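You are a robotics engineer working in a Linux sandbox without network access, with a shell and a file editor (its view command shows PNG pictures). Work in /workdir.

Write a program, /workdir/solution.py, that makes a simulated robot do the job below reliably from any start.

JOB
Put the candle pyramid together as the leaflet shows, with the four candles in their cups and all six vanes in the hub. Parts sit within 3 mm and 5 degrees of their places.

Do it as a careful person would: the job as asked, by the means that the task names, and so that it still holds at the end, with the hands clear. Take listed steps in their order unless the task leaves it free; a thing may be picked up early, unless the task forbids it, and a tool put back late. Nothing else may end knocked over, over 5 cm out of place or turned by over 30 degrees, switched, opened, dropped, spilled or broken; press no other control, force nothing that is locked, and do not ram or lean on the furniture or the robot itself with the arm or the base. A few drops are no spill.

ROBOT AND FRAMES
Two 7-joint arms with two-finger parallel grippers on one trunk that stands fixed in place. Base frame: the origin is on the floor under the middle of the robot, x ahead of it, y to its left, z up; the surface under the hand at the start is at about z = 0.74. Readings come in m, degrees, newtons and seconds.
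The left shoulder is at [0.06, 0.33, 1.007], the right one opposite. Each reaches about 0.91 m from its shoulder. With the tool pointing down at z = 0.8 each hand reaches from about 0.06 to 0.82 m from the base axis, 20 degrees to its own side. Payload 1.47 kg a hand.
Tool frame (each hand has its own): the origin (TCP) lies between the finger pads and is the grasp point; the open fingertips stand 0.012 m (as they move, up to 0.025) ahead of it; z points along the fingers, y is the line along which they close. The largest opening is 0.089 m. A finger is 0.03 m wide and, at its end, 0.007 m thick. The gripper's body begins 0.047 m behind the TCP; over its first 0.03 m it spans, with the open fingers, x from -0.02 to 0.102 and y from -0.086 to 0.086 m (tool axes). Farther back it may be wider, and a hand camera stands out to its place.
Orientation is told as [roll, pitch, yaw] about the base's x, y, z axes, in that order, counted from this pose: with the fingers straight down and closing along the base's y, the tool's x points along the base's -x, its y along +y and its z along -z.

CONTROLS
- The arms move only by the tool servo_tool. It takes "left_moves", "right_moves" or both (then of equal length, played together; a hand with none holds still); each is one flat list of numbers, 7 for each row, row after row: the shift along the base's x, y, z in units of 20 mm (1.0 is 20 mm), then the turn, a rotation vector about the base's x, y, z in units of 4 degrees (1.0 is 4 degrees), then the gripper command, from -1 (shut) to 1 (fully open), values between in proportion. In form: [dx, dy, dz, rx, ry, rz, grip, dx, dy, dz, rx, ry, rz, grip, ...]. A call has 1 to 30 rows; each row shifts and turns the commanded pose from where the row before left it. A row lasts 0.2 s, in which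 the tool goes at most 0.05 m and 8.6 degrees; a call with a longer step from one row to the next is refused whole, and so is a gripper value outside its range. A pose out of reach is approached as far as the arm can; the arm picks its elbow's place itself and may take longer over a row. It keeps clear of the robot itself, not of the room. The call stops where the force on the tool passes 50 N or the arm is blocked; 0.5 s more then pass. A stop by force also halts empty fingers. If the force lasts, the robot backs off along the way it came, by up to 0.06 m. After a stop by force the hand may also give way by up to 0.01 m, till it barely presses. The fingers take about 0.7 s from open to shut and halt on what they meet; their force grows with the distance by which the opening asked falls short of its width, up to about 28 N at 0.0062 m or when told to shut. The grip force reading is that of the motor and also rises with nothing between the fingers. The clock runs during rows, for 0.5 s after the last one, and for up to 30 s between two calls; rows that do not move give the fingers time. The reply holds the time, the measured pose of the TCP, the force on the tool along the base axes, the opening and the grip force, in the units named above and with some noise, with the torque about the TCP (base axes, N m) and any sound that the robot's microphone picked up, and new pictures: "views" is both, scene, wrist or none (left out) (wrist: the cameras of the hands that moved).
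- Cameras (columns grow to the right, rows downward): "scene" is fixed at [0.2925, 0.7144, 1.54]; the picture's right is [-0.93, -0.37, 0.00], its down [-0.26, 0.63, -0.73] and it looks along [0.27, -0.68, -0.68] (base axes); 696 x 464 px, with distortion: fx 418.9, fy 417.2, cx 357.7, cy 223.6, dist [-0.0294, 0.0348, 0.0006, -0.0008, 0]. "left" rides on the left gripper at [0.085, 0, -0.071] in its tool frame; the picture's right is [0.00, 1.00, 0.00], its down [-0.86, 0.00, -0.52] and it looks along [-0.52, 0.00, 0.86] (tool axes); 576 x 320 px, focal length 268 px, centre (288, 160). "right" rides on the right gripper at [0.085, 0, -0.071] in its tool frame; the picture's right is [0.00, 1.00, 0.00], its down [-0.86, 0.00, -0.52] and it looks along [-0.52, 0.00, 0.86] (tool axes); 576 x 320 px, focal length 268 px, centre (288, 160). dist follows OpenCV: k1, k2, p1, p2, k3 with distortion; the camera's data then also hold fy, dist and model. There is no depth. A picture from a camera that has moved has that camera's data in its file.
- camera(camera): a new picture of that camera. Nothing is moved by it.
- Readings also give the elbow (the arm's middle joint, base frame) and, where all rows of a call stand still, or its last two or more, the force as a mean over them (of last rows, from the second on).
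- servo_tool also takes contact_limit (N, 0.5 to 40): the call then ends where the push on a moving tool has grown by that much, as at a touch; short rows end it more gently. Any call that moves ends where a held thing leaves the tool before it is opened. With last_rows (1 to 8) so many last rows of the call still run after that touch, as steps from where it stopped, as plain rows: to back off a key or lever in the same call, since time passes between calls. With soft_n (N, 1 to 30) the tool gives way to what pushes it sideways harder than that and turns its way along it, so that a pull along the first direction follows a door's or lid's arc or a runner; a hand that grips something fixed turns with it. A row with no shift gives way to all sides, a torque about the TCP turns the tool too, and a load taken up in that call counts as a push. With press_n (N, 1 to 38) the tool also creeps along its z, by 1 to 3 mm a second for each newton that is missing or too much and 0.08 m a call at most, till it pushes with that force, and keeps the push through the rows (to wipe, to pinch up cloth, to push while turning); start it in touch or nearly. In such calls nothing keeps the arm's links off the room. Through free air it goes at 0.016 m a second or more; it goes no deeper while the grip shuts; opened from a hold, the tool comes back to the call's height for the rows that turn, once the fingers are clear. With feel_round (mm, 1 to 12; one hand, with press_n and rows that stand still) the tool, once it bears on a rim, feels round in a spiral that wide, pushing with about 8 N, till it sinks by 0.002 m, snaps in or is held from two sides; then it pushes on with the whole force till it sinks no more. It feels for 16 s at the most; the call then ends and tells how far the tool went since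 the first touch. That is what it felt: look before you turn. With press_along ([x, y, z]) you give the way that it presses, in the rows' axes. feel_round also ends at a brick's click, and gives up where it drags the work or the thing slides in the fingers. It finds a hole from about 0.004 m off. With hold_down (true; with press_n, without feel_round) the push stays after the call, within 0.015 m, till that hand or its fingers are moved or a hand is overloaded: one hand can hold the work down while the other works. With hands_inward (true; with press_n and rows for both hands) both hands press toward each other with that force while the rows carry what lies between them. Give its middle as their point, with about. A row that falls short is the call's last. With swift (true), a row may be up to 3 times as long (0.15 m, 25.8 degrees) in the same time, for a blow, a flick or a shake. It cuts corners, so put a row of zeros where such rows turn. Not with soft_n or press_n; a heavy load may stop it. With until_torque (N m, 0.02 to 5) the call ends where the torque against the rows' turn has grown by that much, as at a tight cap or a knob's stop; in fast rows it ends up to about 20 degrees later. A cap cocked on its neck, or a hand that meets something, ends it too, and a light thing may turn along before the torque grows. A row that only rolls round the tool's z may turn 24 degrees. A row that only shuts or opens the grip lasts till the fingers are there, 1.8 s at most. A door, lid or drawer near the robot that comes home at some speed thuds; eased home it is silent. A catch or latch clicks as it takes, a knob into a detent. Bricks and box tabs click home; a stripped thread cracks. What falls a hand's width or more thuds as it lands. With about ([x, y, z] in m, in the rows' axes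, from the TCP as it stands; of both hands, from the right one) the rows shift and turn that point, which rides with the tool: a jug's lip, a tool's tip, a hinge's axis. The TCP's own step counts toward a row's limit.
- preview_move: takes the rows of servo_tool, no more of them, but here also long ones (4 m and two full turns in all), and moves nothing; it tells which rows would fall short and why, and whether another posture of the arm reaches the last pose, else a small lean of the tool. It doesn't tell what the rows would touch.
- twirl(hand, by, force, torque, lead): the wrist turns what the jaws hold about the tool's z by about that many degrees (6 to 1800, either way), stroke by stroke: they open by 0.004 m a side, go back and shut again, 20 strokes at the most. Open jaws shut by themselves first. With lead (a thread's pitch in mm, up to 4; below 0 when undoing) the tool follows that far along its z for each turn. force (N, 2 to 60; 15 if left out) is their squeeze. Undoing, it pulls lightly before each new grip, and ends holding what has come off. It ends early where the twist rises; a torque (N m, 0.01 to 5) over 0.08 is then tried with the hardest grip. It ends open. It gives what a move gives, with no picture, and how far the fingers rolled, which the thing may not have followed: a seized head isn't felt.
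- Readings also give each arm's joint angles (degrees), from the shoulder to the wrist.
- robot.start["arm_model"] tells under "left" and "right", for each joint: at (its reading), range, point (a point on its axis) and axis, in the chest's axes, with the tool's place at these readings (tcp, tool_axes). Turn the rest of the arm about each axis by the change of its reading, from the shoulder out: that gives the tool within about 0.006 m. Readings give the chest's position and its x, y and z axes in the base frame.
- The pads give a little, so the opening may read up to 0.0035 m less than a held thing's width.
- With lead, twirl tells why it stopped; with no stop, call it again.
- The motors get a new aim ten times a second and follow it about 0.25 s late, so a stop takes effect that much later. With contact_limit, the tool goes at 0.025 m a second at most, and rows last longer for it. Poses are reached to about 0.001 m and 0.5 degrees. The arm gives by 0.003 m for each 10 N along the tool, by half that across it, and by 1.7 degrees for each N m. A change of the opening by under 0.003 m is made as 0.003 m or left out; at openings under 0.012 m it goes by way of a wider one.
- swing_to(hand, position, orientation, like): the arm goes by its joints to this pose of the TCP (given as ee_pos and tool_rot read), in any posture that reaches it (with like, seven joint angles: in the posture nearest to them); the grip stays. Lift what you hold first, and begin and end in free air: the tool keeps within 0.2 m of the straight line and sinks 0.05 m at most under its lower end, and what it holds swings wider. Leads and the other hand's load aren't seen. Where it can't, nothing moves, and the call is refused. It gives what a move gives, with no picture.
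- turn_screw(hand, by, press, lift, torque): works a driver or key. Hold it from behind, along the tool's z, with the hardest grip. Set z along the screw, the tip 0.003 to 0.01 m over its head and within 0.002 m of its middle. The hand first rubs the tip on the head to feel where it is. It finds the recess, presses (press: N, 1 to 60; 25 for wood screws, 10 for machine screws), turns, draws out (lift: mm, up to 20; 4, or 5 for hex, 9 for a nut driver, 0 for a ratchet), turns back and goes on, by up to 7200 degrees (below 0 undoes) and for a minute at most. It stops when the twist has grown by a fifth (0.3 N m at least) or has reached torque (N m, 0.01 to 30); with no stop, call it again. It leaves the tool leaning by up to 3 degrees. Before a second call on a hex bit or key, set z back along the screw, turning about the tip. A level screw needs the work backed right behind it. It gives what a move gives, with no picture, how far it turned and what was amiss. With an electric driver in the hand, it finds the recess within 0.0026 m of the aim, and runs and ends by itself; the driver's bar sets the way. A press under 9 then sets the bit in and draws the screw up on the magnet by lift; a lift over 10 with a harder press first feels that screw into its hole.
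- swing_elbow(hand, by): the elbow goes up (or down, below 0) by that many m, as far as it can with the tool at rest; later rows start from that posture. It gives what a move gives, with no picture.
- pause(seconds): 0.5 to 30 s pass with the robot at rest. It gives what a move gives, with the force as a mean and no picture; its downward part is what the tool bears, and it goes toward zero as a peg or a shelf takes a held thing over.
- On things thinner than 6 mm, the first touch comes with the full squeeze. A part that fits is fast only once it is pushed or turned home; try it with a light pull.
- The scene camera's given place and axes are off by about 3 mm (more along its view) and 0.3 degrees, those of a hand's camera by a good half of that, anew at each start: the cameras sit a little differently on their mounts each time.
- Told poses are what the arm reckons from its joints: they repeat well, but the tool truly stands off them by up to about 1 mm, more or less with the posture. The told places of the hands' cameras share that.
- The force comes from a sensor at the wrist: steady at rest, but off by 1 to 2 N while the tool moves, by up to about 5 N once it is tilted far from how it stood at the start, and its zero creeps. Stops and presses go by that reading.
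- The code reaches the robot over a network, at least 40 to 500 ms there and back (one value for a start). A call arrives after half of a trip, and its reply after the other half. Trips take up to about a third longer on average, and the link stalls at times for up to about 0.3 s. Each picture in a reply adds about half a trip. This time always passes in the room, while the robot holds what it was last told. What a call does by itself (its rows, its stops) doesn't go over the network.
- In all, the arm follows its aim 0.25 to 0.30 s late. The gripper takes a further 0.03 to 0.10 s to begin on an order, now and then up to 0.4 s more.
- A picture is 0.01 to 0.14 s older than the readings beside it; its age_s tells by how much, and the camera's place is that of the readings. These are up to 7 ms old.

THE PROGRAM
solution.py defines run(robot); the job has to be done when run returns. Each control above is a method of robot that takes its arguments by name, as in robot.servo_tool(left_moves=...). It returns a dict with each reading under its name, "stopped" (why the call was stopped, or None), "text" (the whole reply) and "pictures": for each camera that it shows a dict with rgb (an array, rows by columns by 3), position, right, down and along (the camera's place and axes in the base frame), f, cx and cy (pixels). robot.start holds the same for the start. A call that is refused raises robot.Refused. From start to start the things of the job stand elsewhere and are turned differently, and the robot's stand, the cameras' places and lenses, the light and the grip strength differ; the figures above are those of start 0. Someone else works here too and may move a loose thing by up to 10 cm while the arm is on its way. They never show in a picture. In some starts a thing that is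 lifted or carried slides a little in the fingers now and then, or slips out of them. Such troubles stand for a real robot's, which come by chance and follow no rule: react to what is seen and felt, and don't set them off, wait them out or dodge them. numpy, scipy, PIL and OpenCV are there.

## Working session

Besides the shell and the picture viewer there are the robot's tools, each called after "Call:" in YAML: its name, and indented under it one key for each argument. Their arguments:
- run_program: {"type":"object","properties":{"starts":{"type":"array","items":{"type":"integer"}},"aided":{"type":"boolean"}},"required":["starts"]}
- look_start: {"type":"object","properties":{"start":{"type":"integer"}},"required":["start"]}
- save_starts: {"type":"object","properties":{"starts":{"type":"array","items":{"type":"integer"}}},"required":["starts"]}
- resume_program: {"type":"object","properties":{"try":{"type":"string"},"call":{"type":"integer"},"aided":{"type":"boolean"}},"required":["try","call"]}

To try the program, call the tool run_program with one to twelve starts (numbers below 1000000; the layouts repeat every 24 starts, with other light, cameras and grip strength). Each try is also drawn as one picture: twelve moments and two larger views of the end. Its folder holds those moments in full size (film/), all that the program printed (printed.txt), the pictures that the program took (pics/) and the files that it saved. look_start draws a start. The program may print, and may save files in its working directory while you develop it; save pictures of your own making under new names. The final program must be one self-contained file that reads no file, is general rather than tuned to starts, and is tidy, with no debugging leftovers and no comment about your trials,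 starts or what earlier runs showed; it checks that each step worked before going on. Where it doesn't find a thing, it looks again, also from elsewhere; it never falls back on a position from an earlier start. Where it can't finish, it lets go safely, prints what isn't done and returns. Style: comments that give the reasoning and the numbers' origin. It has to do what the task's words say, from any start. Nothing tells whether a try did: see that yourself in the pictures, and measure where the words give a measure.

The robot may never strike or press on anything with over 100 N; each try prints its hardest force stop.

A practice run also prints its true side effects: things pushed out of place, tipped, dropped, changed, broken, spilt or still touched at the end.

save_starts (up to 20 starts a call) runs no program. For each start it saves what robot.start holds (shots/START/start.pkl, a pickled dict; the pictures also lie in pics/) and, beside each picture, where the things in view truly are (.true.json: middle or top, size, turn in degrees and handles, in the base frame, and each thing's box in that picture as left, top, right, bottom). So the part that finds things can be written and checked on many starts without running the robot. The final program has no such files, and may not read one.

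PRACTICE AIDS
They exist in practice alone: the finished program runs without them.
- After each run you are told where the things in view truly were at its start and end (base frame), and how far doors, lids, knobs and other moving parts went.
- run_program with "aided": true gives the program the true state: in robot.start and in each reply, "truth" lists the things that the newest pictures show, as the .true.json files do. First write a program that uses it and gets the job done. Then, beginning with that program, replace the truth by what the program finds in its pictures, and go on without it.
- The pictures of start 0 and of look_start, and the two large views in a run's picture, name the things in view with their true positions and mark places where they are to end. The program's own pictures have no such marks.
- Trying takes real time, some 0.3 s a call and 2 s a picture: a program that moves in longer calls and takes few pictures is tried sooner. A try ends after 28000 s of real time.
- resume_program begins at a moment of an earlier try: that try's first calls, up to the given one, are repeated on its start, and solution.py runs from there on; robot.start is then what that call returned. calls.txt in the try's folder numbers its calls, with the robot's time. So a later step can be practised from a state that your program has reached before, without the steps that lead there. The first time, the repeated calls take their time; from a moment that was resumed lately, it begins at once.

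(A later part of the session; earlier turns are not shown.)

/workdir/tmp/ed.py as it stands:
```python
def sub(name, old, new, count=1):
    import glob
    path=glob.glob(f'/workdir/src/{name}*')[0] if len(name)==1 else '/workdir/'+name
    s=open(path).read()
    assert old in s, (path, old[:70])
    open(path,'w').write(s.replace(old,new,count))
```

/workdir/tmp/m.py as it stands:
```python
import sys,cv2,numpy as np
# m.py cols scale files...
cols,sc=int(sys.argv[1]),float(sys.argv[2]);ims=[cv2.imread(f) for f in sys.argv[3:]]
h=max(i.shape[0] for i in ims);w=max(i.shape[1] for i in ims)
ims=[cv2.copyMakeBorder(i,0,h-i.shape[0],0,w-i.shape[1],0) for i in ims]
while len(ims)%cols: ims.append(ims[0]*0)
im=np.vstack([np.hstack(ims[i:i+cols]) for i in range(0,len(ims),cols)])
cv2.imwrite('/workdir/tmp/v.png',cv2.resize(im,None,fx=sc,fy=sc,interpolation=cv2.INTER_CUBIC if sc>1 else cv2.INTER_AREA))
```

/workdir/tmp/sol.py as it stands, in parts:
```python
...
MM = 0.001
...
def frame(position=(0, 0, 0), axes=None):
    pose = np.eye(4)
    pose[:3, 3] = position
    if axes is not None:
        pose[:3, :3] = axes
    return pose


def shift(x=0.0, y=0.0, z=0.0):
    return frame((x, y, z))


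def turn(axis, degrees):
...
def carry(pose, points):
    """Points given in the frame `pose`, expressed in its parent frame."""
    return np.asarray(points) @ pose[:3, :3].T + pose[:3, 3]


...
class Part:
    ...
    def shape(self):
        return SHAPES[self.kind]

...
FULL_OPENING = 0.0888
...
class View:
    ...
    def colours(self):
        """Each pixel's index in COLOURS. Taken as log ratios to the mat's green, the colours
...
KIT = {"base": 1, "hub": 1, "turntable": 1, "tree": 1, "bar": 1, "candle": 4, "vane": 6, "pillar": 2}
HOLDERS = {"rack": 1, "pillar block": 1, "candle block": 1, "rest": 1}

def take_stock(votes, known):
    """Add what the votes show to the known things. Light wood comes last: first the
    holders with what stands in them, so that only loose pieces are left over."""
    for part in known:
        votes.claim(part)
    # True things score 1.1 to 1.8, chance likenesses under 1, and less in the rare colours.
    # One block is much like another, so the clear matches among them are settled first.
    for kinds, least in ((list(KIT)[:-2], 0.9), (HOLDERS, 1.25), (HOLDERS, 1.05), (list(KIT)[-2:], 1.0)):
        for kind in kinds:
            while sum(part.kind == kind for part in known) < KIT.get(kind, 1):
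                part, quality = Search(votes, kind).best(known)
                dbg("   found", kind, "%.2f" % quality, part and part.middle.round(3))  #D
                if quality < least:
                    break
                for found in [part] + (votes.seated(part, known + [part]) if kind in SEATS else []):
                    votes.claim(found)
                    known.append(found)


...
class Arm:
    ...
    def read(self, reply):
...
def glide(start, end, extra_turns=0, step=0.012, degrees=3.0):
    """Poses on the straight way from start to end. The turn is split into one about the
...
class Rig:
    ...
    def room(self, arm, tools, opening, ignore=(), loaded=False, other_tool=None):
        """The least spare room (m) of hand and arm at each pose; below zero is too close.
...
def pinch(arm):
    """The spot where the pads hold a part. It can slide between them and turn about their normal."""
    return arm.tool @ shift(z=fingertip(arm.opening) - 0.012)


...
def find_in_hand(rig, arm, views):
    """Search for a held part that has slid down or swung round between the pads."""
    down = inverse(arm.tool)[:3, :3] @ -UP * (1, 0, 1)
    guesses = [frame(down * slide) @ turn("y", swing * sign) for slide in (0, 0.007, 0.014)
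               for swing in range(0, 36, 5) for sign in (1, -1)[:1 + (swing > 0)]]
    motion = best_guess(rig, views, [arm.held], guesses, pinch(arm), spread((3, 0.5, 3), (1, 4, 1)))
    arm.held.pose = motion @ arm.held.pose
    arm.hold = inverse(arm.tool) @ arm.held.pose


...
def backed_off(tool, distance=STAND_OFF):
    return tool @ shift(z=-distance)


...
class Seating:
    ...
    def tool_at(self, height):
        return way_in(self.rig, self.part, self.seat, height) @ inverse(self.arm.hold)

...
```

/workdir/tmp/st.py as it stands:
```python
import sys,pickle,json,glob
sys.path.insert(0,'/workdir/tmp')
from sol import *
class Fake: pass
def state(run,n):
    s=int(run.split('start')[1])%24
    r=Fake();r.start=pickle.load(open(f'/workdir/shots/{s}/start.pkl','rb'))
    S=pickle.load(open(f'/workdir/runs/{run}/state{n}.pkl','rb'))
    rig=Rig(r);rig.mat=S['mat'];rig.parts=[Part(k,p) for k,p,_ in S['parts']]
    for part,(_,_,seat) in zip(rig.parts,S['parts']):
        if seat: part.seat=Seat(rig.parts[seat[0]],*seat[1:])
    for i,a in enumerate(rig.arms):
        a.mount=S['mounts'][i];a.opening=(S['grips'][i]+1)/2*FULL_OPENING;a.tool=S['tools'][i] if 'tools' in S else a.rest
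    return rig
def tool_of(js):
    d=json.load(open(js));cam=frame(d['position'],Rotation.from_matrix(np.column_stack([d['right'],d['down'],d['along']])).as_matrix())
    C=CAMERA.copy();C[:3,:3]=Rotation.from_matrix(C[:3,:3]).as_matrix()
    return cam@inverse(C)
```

View /workdir/tmp/v.png

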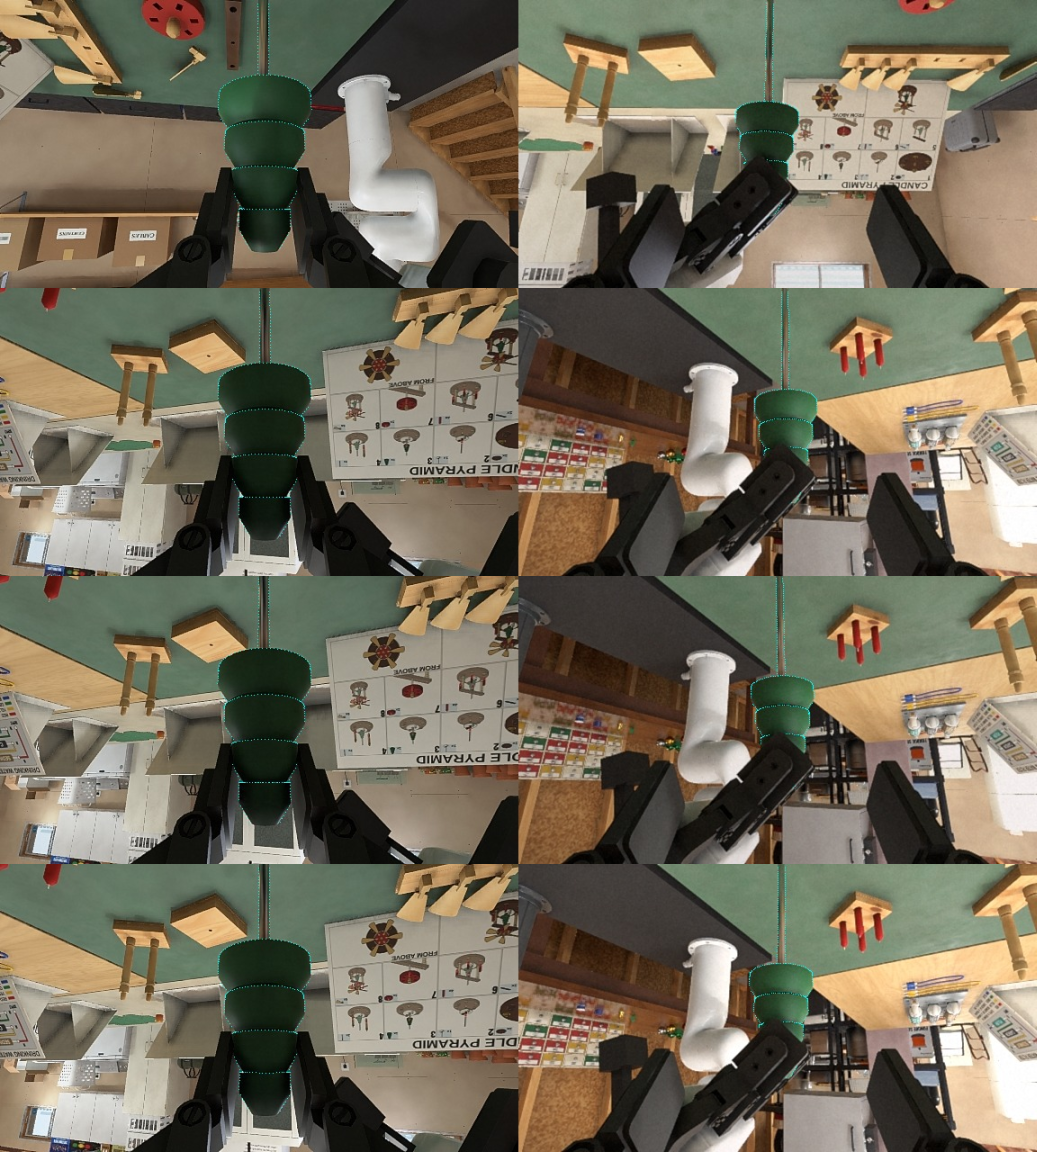

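```bash
cd /workdir && python3 - <<'EOF'
import sys
sys.path.insert(0,'/workdir/tmp')
from ed import sub
sub('h',"        stations = [arm.tool, self.tool_at(seat.depth / 2), self.tool_at(0), backed_off(self.tool_at(0))]\n",
"        home = self.tool_at(0)\n        stations = [arm.tool, *glide(arm.tool, home, step=0.02), *glide(home, backed_off(home), step=0.025)]\n")
sub('h',"for limit in (4.0, 8.0, 12.0):","for limit in (4.0, 6.0, 8.0):")
EOF
python3 build.py
cat > tmp/t_w.py <<'EOF'
import sys
sys.path.insert(0,'/workdir/tmp')
from st import *
import re
rig=state('022_start28',3);R,L=rig.arms
for run,n in (('022_start28',25),('022_start27',27)):
    fs=[f for f in sorted(glob.glob(f'/workdir/runs/{run}/pics/*.json')) if '000_' not in f]
    a,b=tool_of(fs[n-1]),tool_of(fs[n])
    print(run,[round(1000*rig.room(L,b[None],FULL_OPENING,ignore=rig.parts,other_tool=(shift(z=-d*MM)@a,0.031))[0]) for d in (-20,0,5,10,15,20,30,50,87)])
EOF
python3 tmp/t_w.py; rm -rf runs/026_start28/pics runs/026_start28/fit*
```

```text
022_start28 [11, -2, -4, -8, -10, -10, -4, 7, 25]
022_start27 [12, 0, -3, -7, -9, -9, -3, 9, 28]
```

```bash
cd /workdir && sed -n 280,291p runs/022_start39/log.txt | cut -c1-150; n=$(sed -n 280,291p runs/022_start39/log.txt | grep " fit " | head -1 | awk '{printf "%03d",$2}'); python3 tmp/m.py 1 1.2 runs/022_start39/fit$n.jpg
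```

```text
         rows right 30 err [0.7, 0.4, -0.1, 0.2, -0.4, -0.1] F [-0.2  0.7 -0.7] w 6.1   t 189.8
         rows right 15 err [0.9, -0.1, 0.7, -0.2, 0.2, 0.0] F [-0.6 -0.2 -0.2] w 6.1   t 193.6
         rows left 30 err [0.3, -0.7, 1.0, 0.0, -0.2, -0.1] F [-0.1 -0.2  0.1] w 88.7   t 200.6
         rows left 7 err [0.7, 0.4, -0.1, 0.2, 0.2, 0.0] F [-0.2 -0.3  0.2] w 88.7   t 202.6
    fit 25 views [29, 30] offs [[0.1, 0.1, 0.3]]
       turntable sup 0.45 n 393 fill 0.93 d [-1.2, -0.4, 2.8, -0.4, 0.1, 0.3] T [0.3, -3.9, -0.1] tilt 0.7/1.0
       base      sup 0.74 n 672 fill 0.58 d [0.2, -0.5, 0.2, 0.0, 0.0, -0.1] T [0.4, -0.5, -0.3] tilt 0.0/0.0
      guess turntable [-0.6, -0.2, 0.3, -0.1, 0.3, 0.1] [0.46, 0.35, 0.43, 0.28, 0.39, 0.28, 0.32, 0.27, 0.29, 0.29, 0.29, 0.28]
    fit 26 views [29, 30] offs [[0.0, -0.7, 0.9]]
       turntable sup 0.47 n 394 fill 0.96 d [0.1, 0.0, 1.2, 0.0, 0.0, 0.0] T [0.4, -2.9, -0.8] tilt 0.9/1.0
       base      sup 0.74 n 672 fill 0.57 d [-0.3, 0.7, -0.5, 0.0, 0.0, 0.0] T [0.4, 0.3, -1.0] tilt 0.0/0.0
TROUBLE the turntable isn't in the fingers as it should be
```

View /workdir/tmp/v.png

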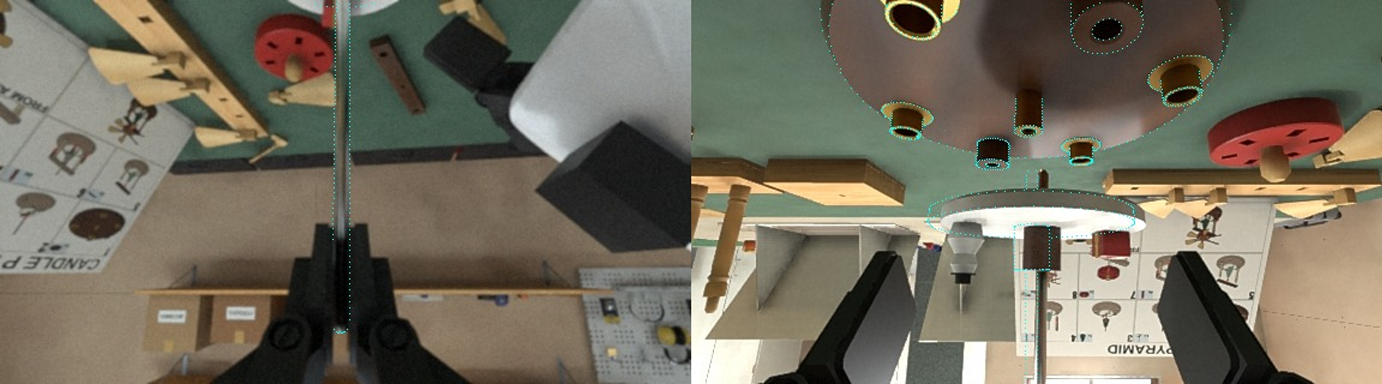

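```bash
cd /workdir && python3 - <<'EOF'
import sys
sys.path.insert(0,'/workdir/tmp')
from ed import sub
sub('g','''    guesses = [frame(down * slide) @ turn("y", swing * sign) for slide in (0, 0.007, 0.014)
               for swing in range(0, 36, 5) for sign in (1, -1)[:1 + (swing > 0)]]
''','''    # From one guess to the next its far end moves by 5 mm, which a fit can bridge.
    length = np.linalg.norm(carry(arm.held.pose, arm.held.shape.corners) - pinch(arm)[:3, 3], axis=1).max()
    guesses = [frame(down * slide) @ turn("y", swing * sign) for slide in (0, 0.007, 0.014)
               for swing in np.arange(0, 36, np.degrees(0.005 / length)) for sign in (1, -1)[:1 + (swing > 0)]]
''')
sub('d','''    # True things score 1.1 to 1.8, chance likenesses under 1, and less in the rare colours.
    # One block is much like another, so the clear matches among them are settled first.
    for kinds, least in ((list(KIT)[:-2], 0.9), (HOLDERS, 1.25), (HOLDERS, 1.05), (list(KIT)[-2:], 1.0)):
''','''    # True things score 1.1 to 1.8, the dark tree down to 0.8; chance likenesses under 1, and less in the
    # rare colours. One block is much like another, so the clear matches among them are settled first.
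    for kinds, least in ((("base", "hub", "turntable", "bar", "candle"), 0.9), (("tree",), 0.65),
                         (HOLDERS, 1.25), (HOLDERS, 1.05), (("vane", "pillar"), 1.0)):
''')
sub('d','''HOLDERS = {"rack": 1, "pillar block": 1, "candle block": 1, "rest": 1}''','''HOLDERS = ("rack", "pillar block", "candle block", "rest")''')
EOF
python3 build.py; python3 - <<'EOF'
import glob
for f in sorted(glob.glob('/workdir/runs/022*/log.txt')):
    L=open(f).read().splitlines();out=[]
    for i,l in enumerate(L):
        if l.strip().startswith('fit') and l.split('offs')[0].count(',')==1 and float(L[i+1].split('sup')[1].split()[0])<0.6 and 'sup' in L[i+2]:
            out.append('%s:%s %s'%(l.split()[1],L[i+1].split()[0],L[i+1].split()[2]))
    print(f.split('/')[3],out)
EOF
```

```text
022_start27 []
022_start28 []
022_start29 ['100:candle 0.57', '101:candle 0.56']
022_start31 ['35:pillar 0.59', '36:pillar 0.58', '37:pillar 0.57', '38:pillar 0.58', '39:pillar 0.57', '40:pillar 0.57', '43:pillar 0.55', '44:pillar 0.55', '45:pillar 0.57', '46:pillar 0.59', '47:pillar 0.59', '48:pillar 0.58', '56:candle 0.56', '57:candle 0.56', '59:candle 0.56', '60:candle 0.57', '68:candle 0.53', '70:candle 0.58', '71:candle 0.57', '78:candle 0.49', '99:vane 0.58']
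022_start38 []
022_start39 ['25:turntable 0.45', '26:turntable 0.47', '92:pillar 0.54', '93:pillar 0.55', '94:pillar 0.55', '95:pillar 0.54', '96:pillar 0.52', '97:pillar 0.52', '100:pillar 0.52', '101:pillar 0.54', '102:pillar 0.53', '103:pillar 0.51', '104:pillar 0.47', '105:pillar 0.48', '106:pillar 0.58', '124:candle 0.59', '128:candle 0.59', '129:candle 0.59', '134:candle 0.50', '135:candle 0.50', '136:candle 0.55', '137:candle 0.51']
```

```bash
cd /workdir && ls && wc -l src/*.py dev/*.py solution.py && cat build.py && cat tmp/lg.sh
```

```text
build.py
dev
pics
runs
shots
solution.py
src
start0
tmp
   239 src/a_geometry.py
   205 src/b_parts.py
   204 src/c_vision.py
   248 src/d_search.py
   420 src/e_motion.py
   346 src/f_plan.py
   258 src/g_look.py
   399 src/h_work.py
    20 dev/collect.py
    37 dev/elbow.py
    42 dev/hooks.py
    16 dev/offset.py
    19 dev/probe.py
     8 dev/stop.py
  2363 solution.py
  4824 total
import sys,glob,re,pickle
final='--final' in sys.argv
args=[a for a in sys.argv[1:] if not a.startswith('--')]
s=''.join(open(f).read() for f in sorted(glob.glob('/workdir/src/*.py')))
if final: s=''.join(l for l in s.splitlines(True) if not l.rstrip().endswith('#D'))
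else: s+='\n\n'+open('/workdir/dev/hooks.py').read()
if '--resume' in sys.argv:   # build.py --resume runs/NNN_startS CHECKPOINT [dev files]
    run,n,*args=args
    raw=open(f'{run}/state{n}.pkl','rb').read();t=pickle.loads(raw)['t']
    calls=[l.split() for l in open(f'{run}/calls.txt') if l[0].isdigit()]
    print('call',[c for c in calls if abs(float(c[1])-t)<0.25][:4])
    s+=f'''
def restore(robot):
    S=_pk.loads({raw!r})
    robot.start.setdefault('arm_model',{pickle.load(open('/workdir/shots/'+str(int(run.split('start')[1].strip('/'))%24)+'/start.pkl','rb'))['arm_model']!r})
    rig=Rig(robot);rig.mat=S['mat'];rig.parts=[Part(k,p) for k,p,_ in S['parts']];rig.room_made=True
    for part,(_,_,seat) in zip(rig.parts,S['parts']):
        if seat: part.seat=Seat(rig.parts[seat[0]],*seat[1:])
    for a,m,g in zip(rig.arms,S['mounts'],S['grips']): a.mount,a.grip_command=m,g
    return rig
def run(robot):
    rig=restore(robot);assemble(rig,True)
    wind_up(rig)
'''
for f in args: s+='\n\n'+open(f).read()
open('/workdir/solution.py','w').write(s)
open('/workdir/tmp/sol.py','w').write(s)
#!/bin/bash
# brief log: troubles and anything unusual
for d in "$@"; do echo "== $d: $(grep -c SEATED $d/log.txt) checks, $(grep CHECKPOINT $d/log.txt | tail -1)"
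python3 - "$d" <<'PY'
import sys,re
L=open(sys.argv[1]+'/log.txt').read().splitlines();out=[];take='';n=0
for i,l in enumerate(L):
    if l.startswith('take'):
        take=l;n=0;w=l.split()
        if float(w[4])>6 or 'stop' in l: out.append('%d %s %s %s %s'%(i+1,w[1],w[2],w[4],' '.join(w[13:])))
    elif 'TROUBLE' in l or 'GONE' in l: out.append('%d %s'%(i+1,l.strip()[:120]))
    elif 'no route' in l: out.append('%d noroute'%(i+1))
    elif 'lowered' in l:
        n+=1
        if n>1: out.append('%d again %s'%(i+1,take.split()[1]))
    elif 'SEATED' in l and not l.endswith('None') and float(l.split()[-1])<0.6: out.append('%d %s'%(i+1,l.strip()))
    elif 'guess' in l and 'hub' not in l: out.append('%d %s'%(i+1,l.strip()[:60]))
    elif 'stopped' in l and 'force on the tool changed' not in l and 'rows' in l: out.append('%d %s'%(i+1,l[l.index('stopped'):][:70]))
print(' | '.join(out))
PY
done
```

```bash
cd /workdir && cat src/h_work.py
```

```text
# ---------------------------------------------------------------------------
# Handling the parts.
# ---------------------------------------------------------------------------

def backed_off(tool, distance=STAND_OFF):
    return tool @ shift(z=-distance)


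def steps_along(way, size):
    """Offsets that cover this way in even steps of at most this size."""
    count = int(np.linalg.norm(way) / size) + 1
    return np.outer(np.arange(1, count + 1) / count, way)


def close_on(rig, arm, part, grip):
    """Go in along the fingers and close them. The part is then counted as held."""
    tool = part.pose @ grip.tool
    rig.straight(arm, backed_off(tool, 0.035))
    if rig.feel(arm, steps_along((tool - arm.tool)[:3, 3], 0.003)) and gap(arm.tool, tool) > 0.003:
        rig.straight(arm, backed_off(tool))
        raise Trouble(f"the {arm.name} hand met something on its way to the {part.kind}")
    rig.set_opening(arm, 0)
    # The reading may be up to 3.5 mm under the true width.
    spare = 0.012 if grip.rough else 0.0015
    if not max(grip.width - 0.003 - spare, MM) < arm.opening < grip.width + spare:
        rig.set_opening(arm, grip.opening)
        rig.straight(arm, backed_off(tool))
        raise Trouble(f"the {arm.name} hand didn't get hold of the {part.kind}")
    arm.held, arm.grip, arm.hold = part, grip, inverse(arm.tool) @ part.pose
    if not grip.rough:  # the pads have moved it into the middle between them
        arm.hold = shift(y=-(arm.hold @ grip.tool)[1, 3]) @ arm.hold


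def let_go(rig, arm, opening):
    arm.held = None
    rig.set_opening(arm, opening)
    rig.straight(arm, backed_off(arm.tool), 0.008, slack=STAND_OFF / 2)


def check_hold(rig, arm, views, others=()):
    """Measure how the held part lies in the fingers, together with these other parts."""
    part = arm.held
    support = refit(rig, views, [part, *others], reach=10)
    if (support[part] or 0) < 0.6:
        hold = arm.hold
        find_in_hand(rig, arm, views)
        slipped = refit(rig, views, [part, *others])
        if (slipped[part] or 0) > (support[part] or 0) + 0.08:  # among so many guesses, one may fit a little better by chance
            support = slipped
        else:
            arm.hold, part.pose = hold, arm.tool @ hold
    if (support[part] or 0) < 0.45:
        raise Trouble(f"the {part.kind} isn't in the fingers as it should be")
    return support


def pick(rig, arm, part, grip):
    """Close on a part and lift it. If it jams and brings its holder along, both are put back."""
    in_holder, before = over_mat(part) > 0.003, rig.load_on(arm)
    close_on(rig, arm, part, grip)
    rig.straight(arm, shift(z=LIFT) @ arm.tool, 0.008)
    weight = rig.load_on(arm) - before
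    dbg("   weight %s %.2f" % (part.kind, weight), in_holder)  #D
    # The rack weighs 2.2 N, the turntable and the hub 0.8 N, the other parts less; the reading is good to 0.5 N.
    if in_holder and weight > (1.2 if part.kind == "vane" else 1.8):
        rig.feel(arm, steps_along(-UP * LIFT, 0.002))
        let_go(rig, arm, grip.opening)
        raise Trouble(f"the {part.kind} has jammed in its holder")


def approach(rig, plan):
    """Bring the hand to where it can go straight in for the plan's grip, if there is a free way."""
    rig.park(rig.other(plan.arm))
    tool = plan.part.pose @ plan.grip.tool
    return rig.try_travel(plan.arm, backed_off(tool), plan.grip.opening, then=tool)


def take_up(rig, parts, plans_for):
    """Pick one of these parts up, by the first of `plans_for(parts)` that has a free way. A close
    picture is taken first; where it shows the part lying otherwise, the plans are made anew."""
    views, part = [], None
    for _ in range(5):
        plans = plans_for(parts)
        if not plans:
            break
        plan = next((plan for plan in plans if approach(rig, plan)), None)
        if not plan:
            continue  # those that had no way now cost more, so others come up
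        views = [rig.snap(plan.arm)] + (views if plan.part is part else [])
        arm, part, grip = plan.arm, plan.part, plan.grip
        dbg("take", part.kind, arm.name, "price %.1f" % plan.price, "grip", fmt(grip.tool), "w %.0f" % (grip.width * 1000), "second" * bool(plan.second), "stop" * (plan.stop is not None))  #D
        rig.failures.append((arm, part.pose @ grip.tool))  # until it has proved good
        if not borne_out(rig, views, part, refit(rig, views, [part], reach=8)[part]):
            raise Trouble(f"the {part.kind} isn't where it was seen")
        settle(part)
        for rise in (0, MM):
            raised = replace(grip, tool=inverse(part.pose) @ shift(z=rise) @ part.pose @ grip.tool)
            if np.isfinite(station_costs(rig, arm, part, part.pose[None], [raised], LIFT)[0, 0]):
                pick(rig, arm, part, raised)
                return plan
    raise Trouble(f"found no way to take up the {parts[0].kind}")


def pass_on(rig, giver, second):
    """Hand the held part to the other hand, which takes it with the grip `second`."""
    part, taker = giver.held, rig.other(giver)
    for pose in itertools.islice(meetings(rig, part, giver, giver.grip_now, second), 8):
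        rig.park(taker)
        if rig.try_travel(giver, pose @ giver.grip_now.tool) \
                and rig.try_travel(taker, backed_off(pose @ second.tool), second.opening, then=pose @ second.tool):
            break
    else:
        raise Trouble(f"found no place to hand the {part.kind} over")
    check_hold(rig, giver, [rig.snap(taker), rig.snap(giver)])
    if hands_apart(giver.grip_now, second) < 0:
        raise Trouble(f"the {part.kind} has slid too far to be handed over")
    close_on(rig, taker, part, second)
    let_go(rig, giver, giver.grip.opening)
    return taker


def lay_down(rig, arm, poses):
    """Put the held part down at the handiest of these poses."""
    part, grip = arm.held, arm.grip_now
    # With the fingertips right down at the mat, the part is let go from a little higher.
    for above in (0.002, 0.006, 0.015):
        prices = station_costs(rig, arm, part, shift(z=above) @ poses, [grip], LIFT)[0]
        for (index,) in ranked(prices)[:5]:
            if rig.try_travel(arm, shift(z=LIFT) @ poses[index] @ grip.tool, then=poses[index] @ grip.tool):
                rig.feel(arm, steps_along(-UP * (LIFT - 0.008), 0.003)) or rig.feel(arm, steps_along(-UP * 0.009, MM))
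                rig.straight(arm, shift(z=MM) @ arm.tool)
                part.pose = poses[index]
                let_go(rig, arm, grip.opening)
                views = [rig.snap(arm)]
                if not borne_out(rig, views, part, refit(rig, views, [part], reach=8)[part]):
                    raise Trouble(f"the {part.kind} has rolled over where it was laid down")
                return settle(part)
    raise Trouble(f"found no place to lay the {part.kind} down")


def way_in(rig, part, seat, height):
    """The part's pose at this height over its seat."""
    pose = seat.pose @ shift(z=height)
    if part.kind == "bar":
        # Until the bar is on, the shaft may lean. The bar goes over its top
        # where it is, and sets it upright before it comes to the tenons.
        shaft = rig.one("turntable").pose
        crossing = carry(shaft, (0, 0, pose[2, 3] - shaft[2, 3]))
        pose[:2, 3] += (crossing - pose[:3, 3])[:2] * np.clip((height - 0.025) / 0.03, 0, 1)
    return pose


def sits(part, seat):
    """The task's 3 mm and 5 degrees."""
    return gap(part.pose, seat.pose) < 0.003 and tilt(inverse(seat.pose) @ part.pose) < 5


def go_to_seat(rig, arm):
    """Bring the held part over the handiest free seat."""
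    part, seats = arm.held, free_seats(rig, arm.held.kind)
    # Of a part that is the same upside down, the end away from the hand is called its foot.
    ends = arm.hold @ symmetries(part.kind)[::len(spins(part.kind))]
    arm.hold = max(ends, key=lambda hold: np.linalg.norm(hold[:3, 3]))
    part.pose = arm.tool @ arm.hold
    prices = seat_costs(rig, arm, part, seats, [arm.grip_now])[0]
    for s, t in ranked(prices)[:6]:
        seat = replace(seats[s], local=seats[s].local @ spins(part.kind)[t])
        if rig.try_travel(arm, way_in(rig, part, seat, seat.depth + HOVER) @ inverse(arm.hold), then=seat.pose @ inverse(arm.hold)):
            return seat
    raise Trouble(f"found no way to a seat for the {part.kind}")


class Seating:
    """Putting the held part into a seat, while the other hand watches from the side."""
    # Beside the seat's carriers, these seated parts show where it is, or must be there for it.
    LANDMARKS = {"bar": ("turntable", "pillar"), "vane": ("vane",)}

    def __init__(self, rig, arm):
        self.rig, self.arm, self.part, watcher = rig, arm, arm.held, rig.other(arm)
        rig.park(watcher)
        self.seat = seat = go_to_seat(rig, arm)
        self.marks = carriers(seat.carrier) + [part for part in rig.all_of(*self.LANDMARKS.get(self.part.kind, ())) if part.seat]
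        edges = np.vstack([carry(part.pose, np.vstack([part.shape.points, part.shape.surface[0][:200]]))
                           for part in [self.part] + self.marks])
        round_mouth = edges[np.argsort(np.linalg.norm(edges - carry(seat.pose, (0, 0, seat.depth + 0.01)), axis=1))[:240:2]]
        home = self.tool_at(0)
        stations = [arm.tool, *glide(arm.tool, home, step=0.02), *glide(home, backed_off(home), step=0.025)]
        self.eyes = [arm] + [watcher] * watch(rig, watcher, round_mouth, stations)

    def tool_at(self, height):
        return way_in(self.rig, self.part, self.seat, height) @ inverse(self.arm.hold)

    def measure(self, search=False):
        views = [self.rig.snap(eye) for eye in self.eyes]
        if search and self.part.kind == "vane":
            find_rotor(self.rig, views)
        support = check_hold(self.rig, self.arm, views, self.marks)
        carrier = self.seat.carrier
        if support[carrier] is not None and support[carrier] < CLEARLY_SHOWN:
            raise Trouble(f"the {carrier.kind} isn't where it was")
        for mark in self.marks[len(carriers(carrier)):]:
            if clearly_gone(self.rig, views, mark, support[mark]):
                forget(self.rig, mark)
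                raise Trouble(f"a {mark.kind} has left its seat")

    def line_up(self):
        """Come to 5 mm over the mouth, and look again until that changes little. Tells whether it got there."""
        for degrees in (1, 1, 2, 3):
            self.rig.straight(self.arm, self.tool_at(self.seat.depth + 0.005), 0.006)
            self.measure()
            error = as_step(inverse(self.part.pose) @ way_in(self.rig, self.part, self.seat, self.seat.depth + 0.005))
            if np.linalg.norm(error[:2]) < 0.002 and np.linalg.norm(error[3:]) < np.radians(degrees):
                return True
        return False

    def lower(self, limit):
        """Feel the way down, in rows of 1 mm where a touch is likely: at the mouth, at the bar's
        tenons and at the bottom. The arm lands less exactly when it also turns, so it doesn't."""
        likely = [self.seat.depth - MM, 0.0] + [(PILLAR_TENON - 2) * MM] * (self.part.kind == "bar")
        heights = [self.seat.depth + 0.004]
        while heights[-1] > -0.003:
            heights.append(heights[-1] - (MM if min(abs(heights[-1] - height) for height in likely) < 0.0055 else 0.003))
        offsets = [(way_in(self.rig, self.part, self.seat, height) - self.part.pose)[:3, 3] for height in heights]
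        self.rig.feel(self.arm, offsets, limit)
        dbg("   lowered:", fmt(inverse(self.seat.pose) @ self.part.pose), "F", self.arm.force.round(1))  #D
        # A part that is let go under load may jump out again.
        self.rig.feel(self.arm, [UP * MM / 2, UP * MM])

    def put_in(self):
        """Tells whether the part is in; if not, it is over the seat again."""
        self.measure(search=True)
        if gap(self.arm.tool, self.tool_at(self.seat.depth + HOVER)) > 0.015:
            return False  # the seat has moved, or the part has slid: plan the way anew
        self.rig.failures.append((self.arm, self.tool_at(0)))  # until it has proved good
        for limit in (4.0, 6.0, 8.0):  # newtons; a part that is a little off needs a push to slide down the chamfer
            if not self.line_up():
                break
            self.lower(limit)
            self.measure()
            dbg("   measured", fmt(inverse(self.seat.pose) @ self.part.pose), "F", self.arm.force.round(1))  #D
            if sits(self.part, self.seat):
                self.rig.failures.pop()
                return True
            self.draw_out(0.005)
        self.draw_out(HOVER)
        return False

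    def draw_out(self, over_mouth):
        rise = self.seat.depth + over_mouth - (inverse(self.seat.pose) @ self.part.pose)[2, 3]
        self.rig.straight(self.arm, frame(self.seat.pose[:3, 2] * rise) @ self.arm.tool, 0.006)

    def stays(self):
        views = [self.rig.snap(eye) for eye in self.eyes]
        self.part.pose = self.seat.pose
        if self.part.kind in ("hub", "vane"):
            find_rotor(self.rig, views)
        support = refit(self.rig, views, [self.part] + self.marks, reach=8)[self.part]
        dbg("   SEATED", self.part.kind, fmt(inverse(self.seat.pose) @ self.part.pose), support)  #D
        return (support is None or support > CLEARLY_SHOWN) and sits(self.part, self.seat)

    def leave(self):
        """Let go, and see that the part stays; in doubt, look from elsewhere too."""
        if self.part.kind == "vane":
            self.seat.local = self.seat.local @ DROOP
        self.part.seat = self.seat
        let_go(self.rig, self.arm, self.arm.grip.release)
        if not self.stays():
            watch(self.rig, self.arm, carry(self.seat.pose, self.part.shape.surface[0][:120]), [self.rig.other(self.arm).tool])
            if not self.stays():
                self.part.seat = None
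                raise Trouble(f"the {self.part.kind} hasn't stayed in its seat")


def seat_part(rig, arm):
    for _ in range(3):
        seating = Seating(rig, arm)
        if seating.put_in():
            return seating.leave()
    raise Trouble(f"the {arm.held.kind} wouldn't go into its seat")


def carry_out(rig, parts, plans_for):
    plan = take_up(rig, parts, plans_for)
    attempt = rig.failures[-1]
    if plan.stop is not None:
        check_hold(rig, plan.arm, [rig.snap(plan.arm)])
        lay_down(rig, plan.arm, plan.stop[None])
    else:
        seat_part(rig, pass_on(rig, plan.arm, plan.second) if plan.second else plan.arm)
    rig.failures = [failure for failure in rig.failures if failure is not attempt]


# ---------------------------------------------------------------------------
# The job.
# ---------------------------------------------------------------------------

def missing(rig):
    """How many parts of each kind aren't in the pyramid yet, in the leaflet's order."""
    counts = {kind: KIT[kind] - sum(bool(part.seat) for part in rig.all_of(kind)) for kind in STEPS}
    return {kind: count for kind, count in counts.items() if count}


def put_away(rig, arm):
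    lay_down(rig, arm, mat_poses(rig, arm.held))


def make_room(rig):
    """Fetch the vanes that the finished pyramid would put out of reach."""
    for vane in rig.all_of("vane"):
        if early_move(rig, vane):
            carry_out(rig, [vane], lambda parts: early_move(rig, *parts))


def next_part(rig, setbacks):
    """Take the leaflet's next step, or bring its part nearer to it."""
    kind = next(iter(missing(rig)))
    loose = [part for part in rig.all_of(kind) if not part.seat]
    holder = next((arm for arm in rig.arms if arm.held), None)
    if not rig.all_of("base") or not loose:
        raise Trouble(f"can't find the {kind if rig.all_of('base') else 'base'}")
    if holder and holder.held.kind == kind and holder.grip.release and setbacks % 2:
        seat_part(rig, holder)
    elif holder:
        put_away(rig, holder)
    elif kind == "turntable" and not rig.room_made:
        make_room(rig)
        rig.room_made = True
    else:
        carry_out(rig, loose, Planner(rig, loose[0], free_seats(rig, kind)).plans)


def inspect(rig):
    """Look the finished pyramid over from both sides. A part that no picture shows is to be done again."""
    parts, verdicts = rig.all_of("base", *STEPS), []
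    for arm in rig.arms:
        rig.park(rig.other(arm))
        for kinds in (("hub", "vane"), ("candle", "tree")):
            points = np.vstack([carry(part.pose, part.shape.surface[0][:30]) for part in rig.all_of(*kinds)])
            if watch(rig, arm, points, [rig.other(arm).tool], (0.28, 0.34)):
                views = [rig.snap(arm)]
                find_rotor(rig, views)
                verdicts.append(refit(rig, views, parts))
    for part in parts:
        supports = [verdict[part] for verdict in verdicts if verdict[part] is not None]
        dbg("   inspected", part.kind, np.round(supports, 2), part.seat and fmt(inverse(part.seat.pose) @ part.pose))  #D
        if supports and max(supports) < CLEARLY_SHOWN:
            if part.seat:
                forget(rig, part)
            raise Trouble(f"the {part.kind} isn't in its place")


def assemble(rig, surveyed=False):
    """Work through the leaflet. After any trouble the mat is surveyed again, since things may have moved."""
    setbacks, best = 0, sum(KIT.values())
    while setbacks < 10:
        checkpoint(rig)  #D
        try:
            if not surveyed:
                survey(rig)
                surveyed = True
            if not missing(rig):
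                return inspect(rig)
            next_part(rig, setbacks)
        except (Trouble, rig.robot.Refused) as trouble:
            print(f"Setback: {trouble}.")
            dbg("TROUBLE", trouble)  #D
            setbacks, surveyed = setbacks + 1, False
        if sum(missing(rig).values()) < best:
            setbacks, best = 0, sum(missing(rig).values())


def set_down(rig, arm):
    """The last resort for a held part: lower it till it touches something, and let go."""
    rig.feel(arm, steps_along(-UP * max(over_mat(arm.held), MM), 0.003))
    let_go(rig, arm, arm.grip.opening)


def wind_up(rig):
    """Leave both hands empty and clear of the work, and tell how the job stands."""
    for arm in rig.arms:
        for way in (put_away, set_down):
            with contextlib.suppress(Trouble, rig.robot.Refused):
                if arm.held:
                    way(rig, arm)
    for arm in rig.arms:
        with contextlib.suppress(Trouble, rig.robot.Refused):
            rig.park(arm)
    undone = ", ".join(f"{count} x {kind}" for kind, count in missing(rig).items())
    print(f"Not done; still to be put in: {undone}." if undone else "The candle pyramid is put together.")


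def run(robot):
    rig = Rig(robot)
    with contextlib.suppress(Trouble, robot.Refused):  # the planned ways may still work from where the arms are
        rig.unwind()
    assemble(rig)
    wind_up(rig)
```

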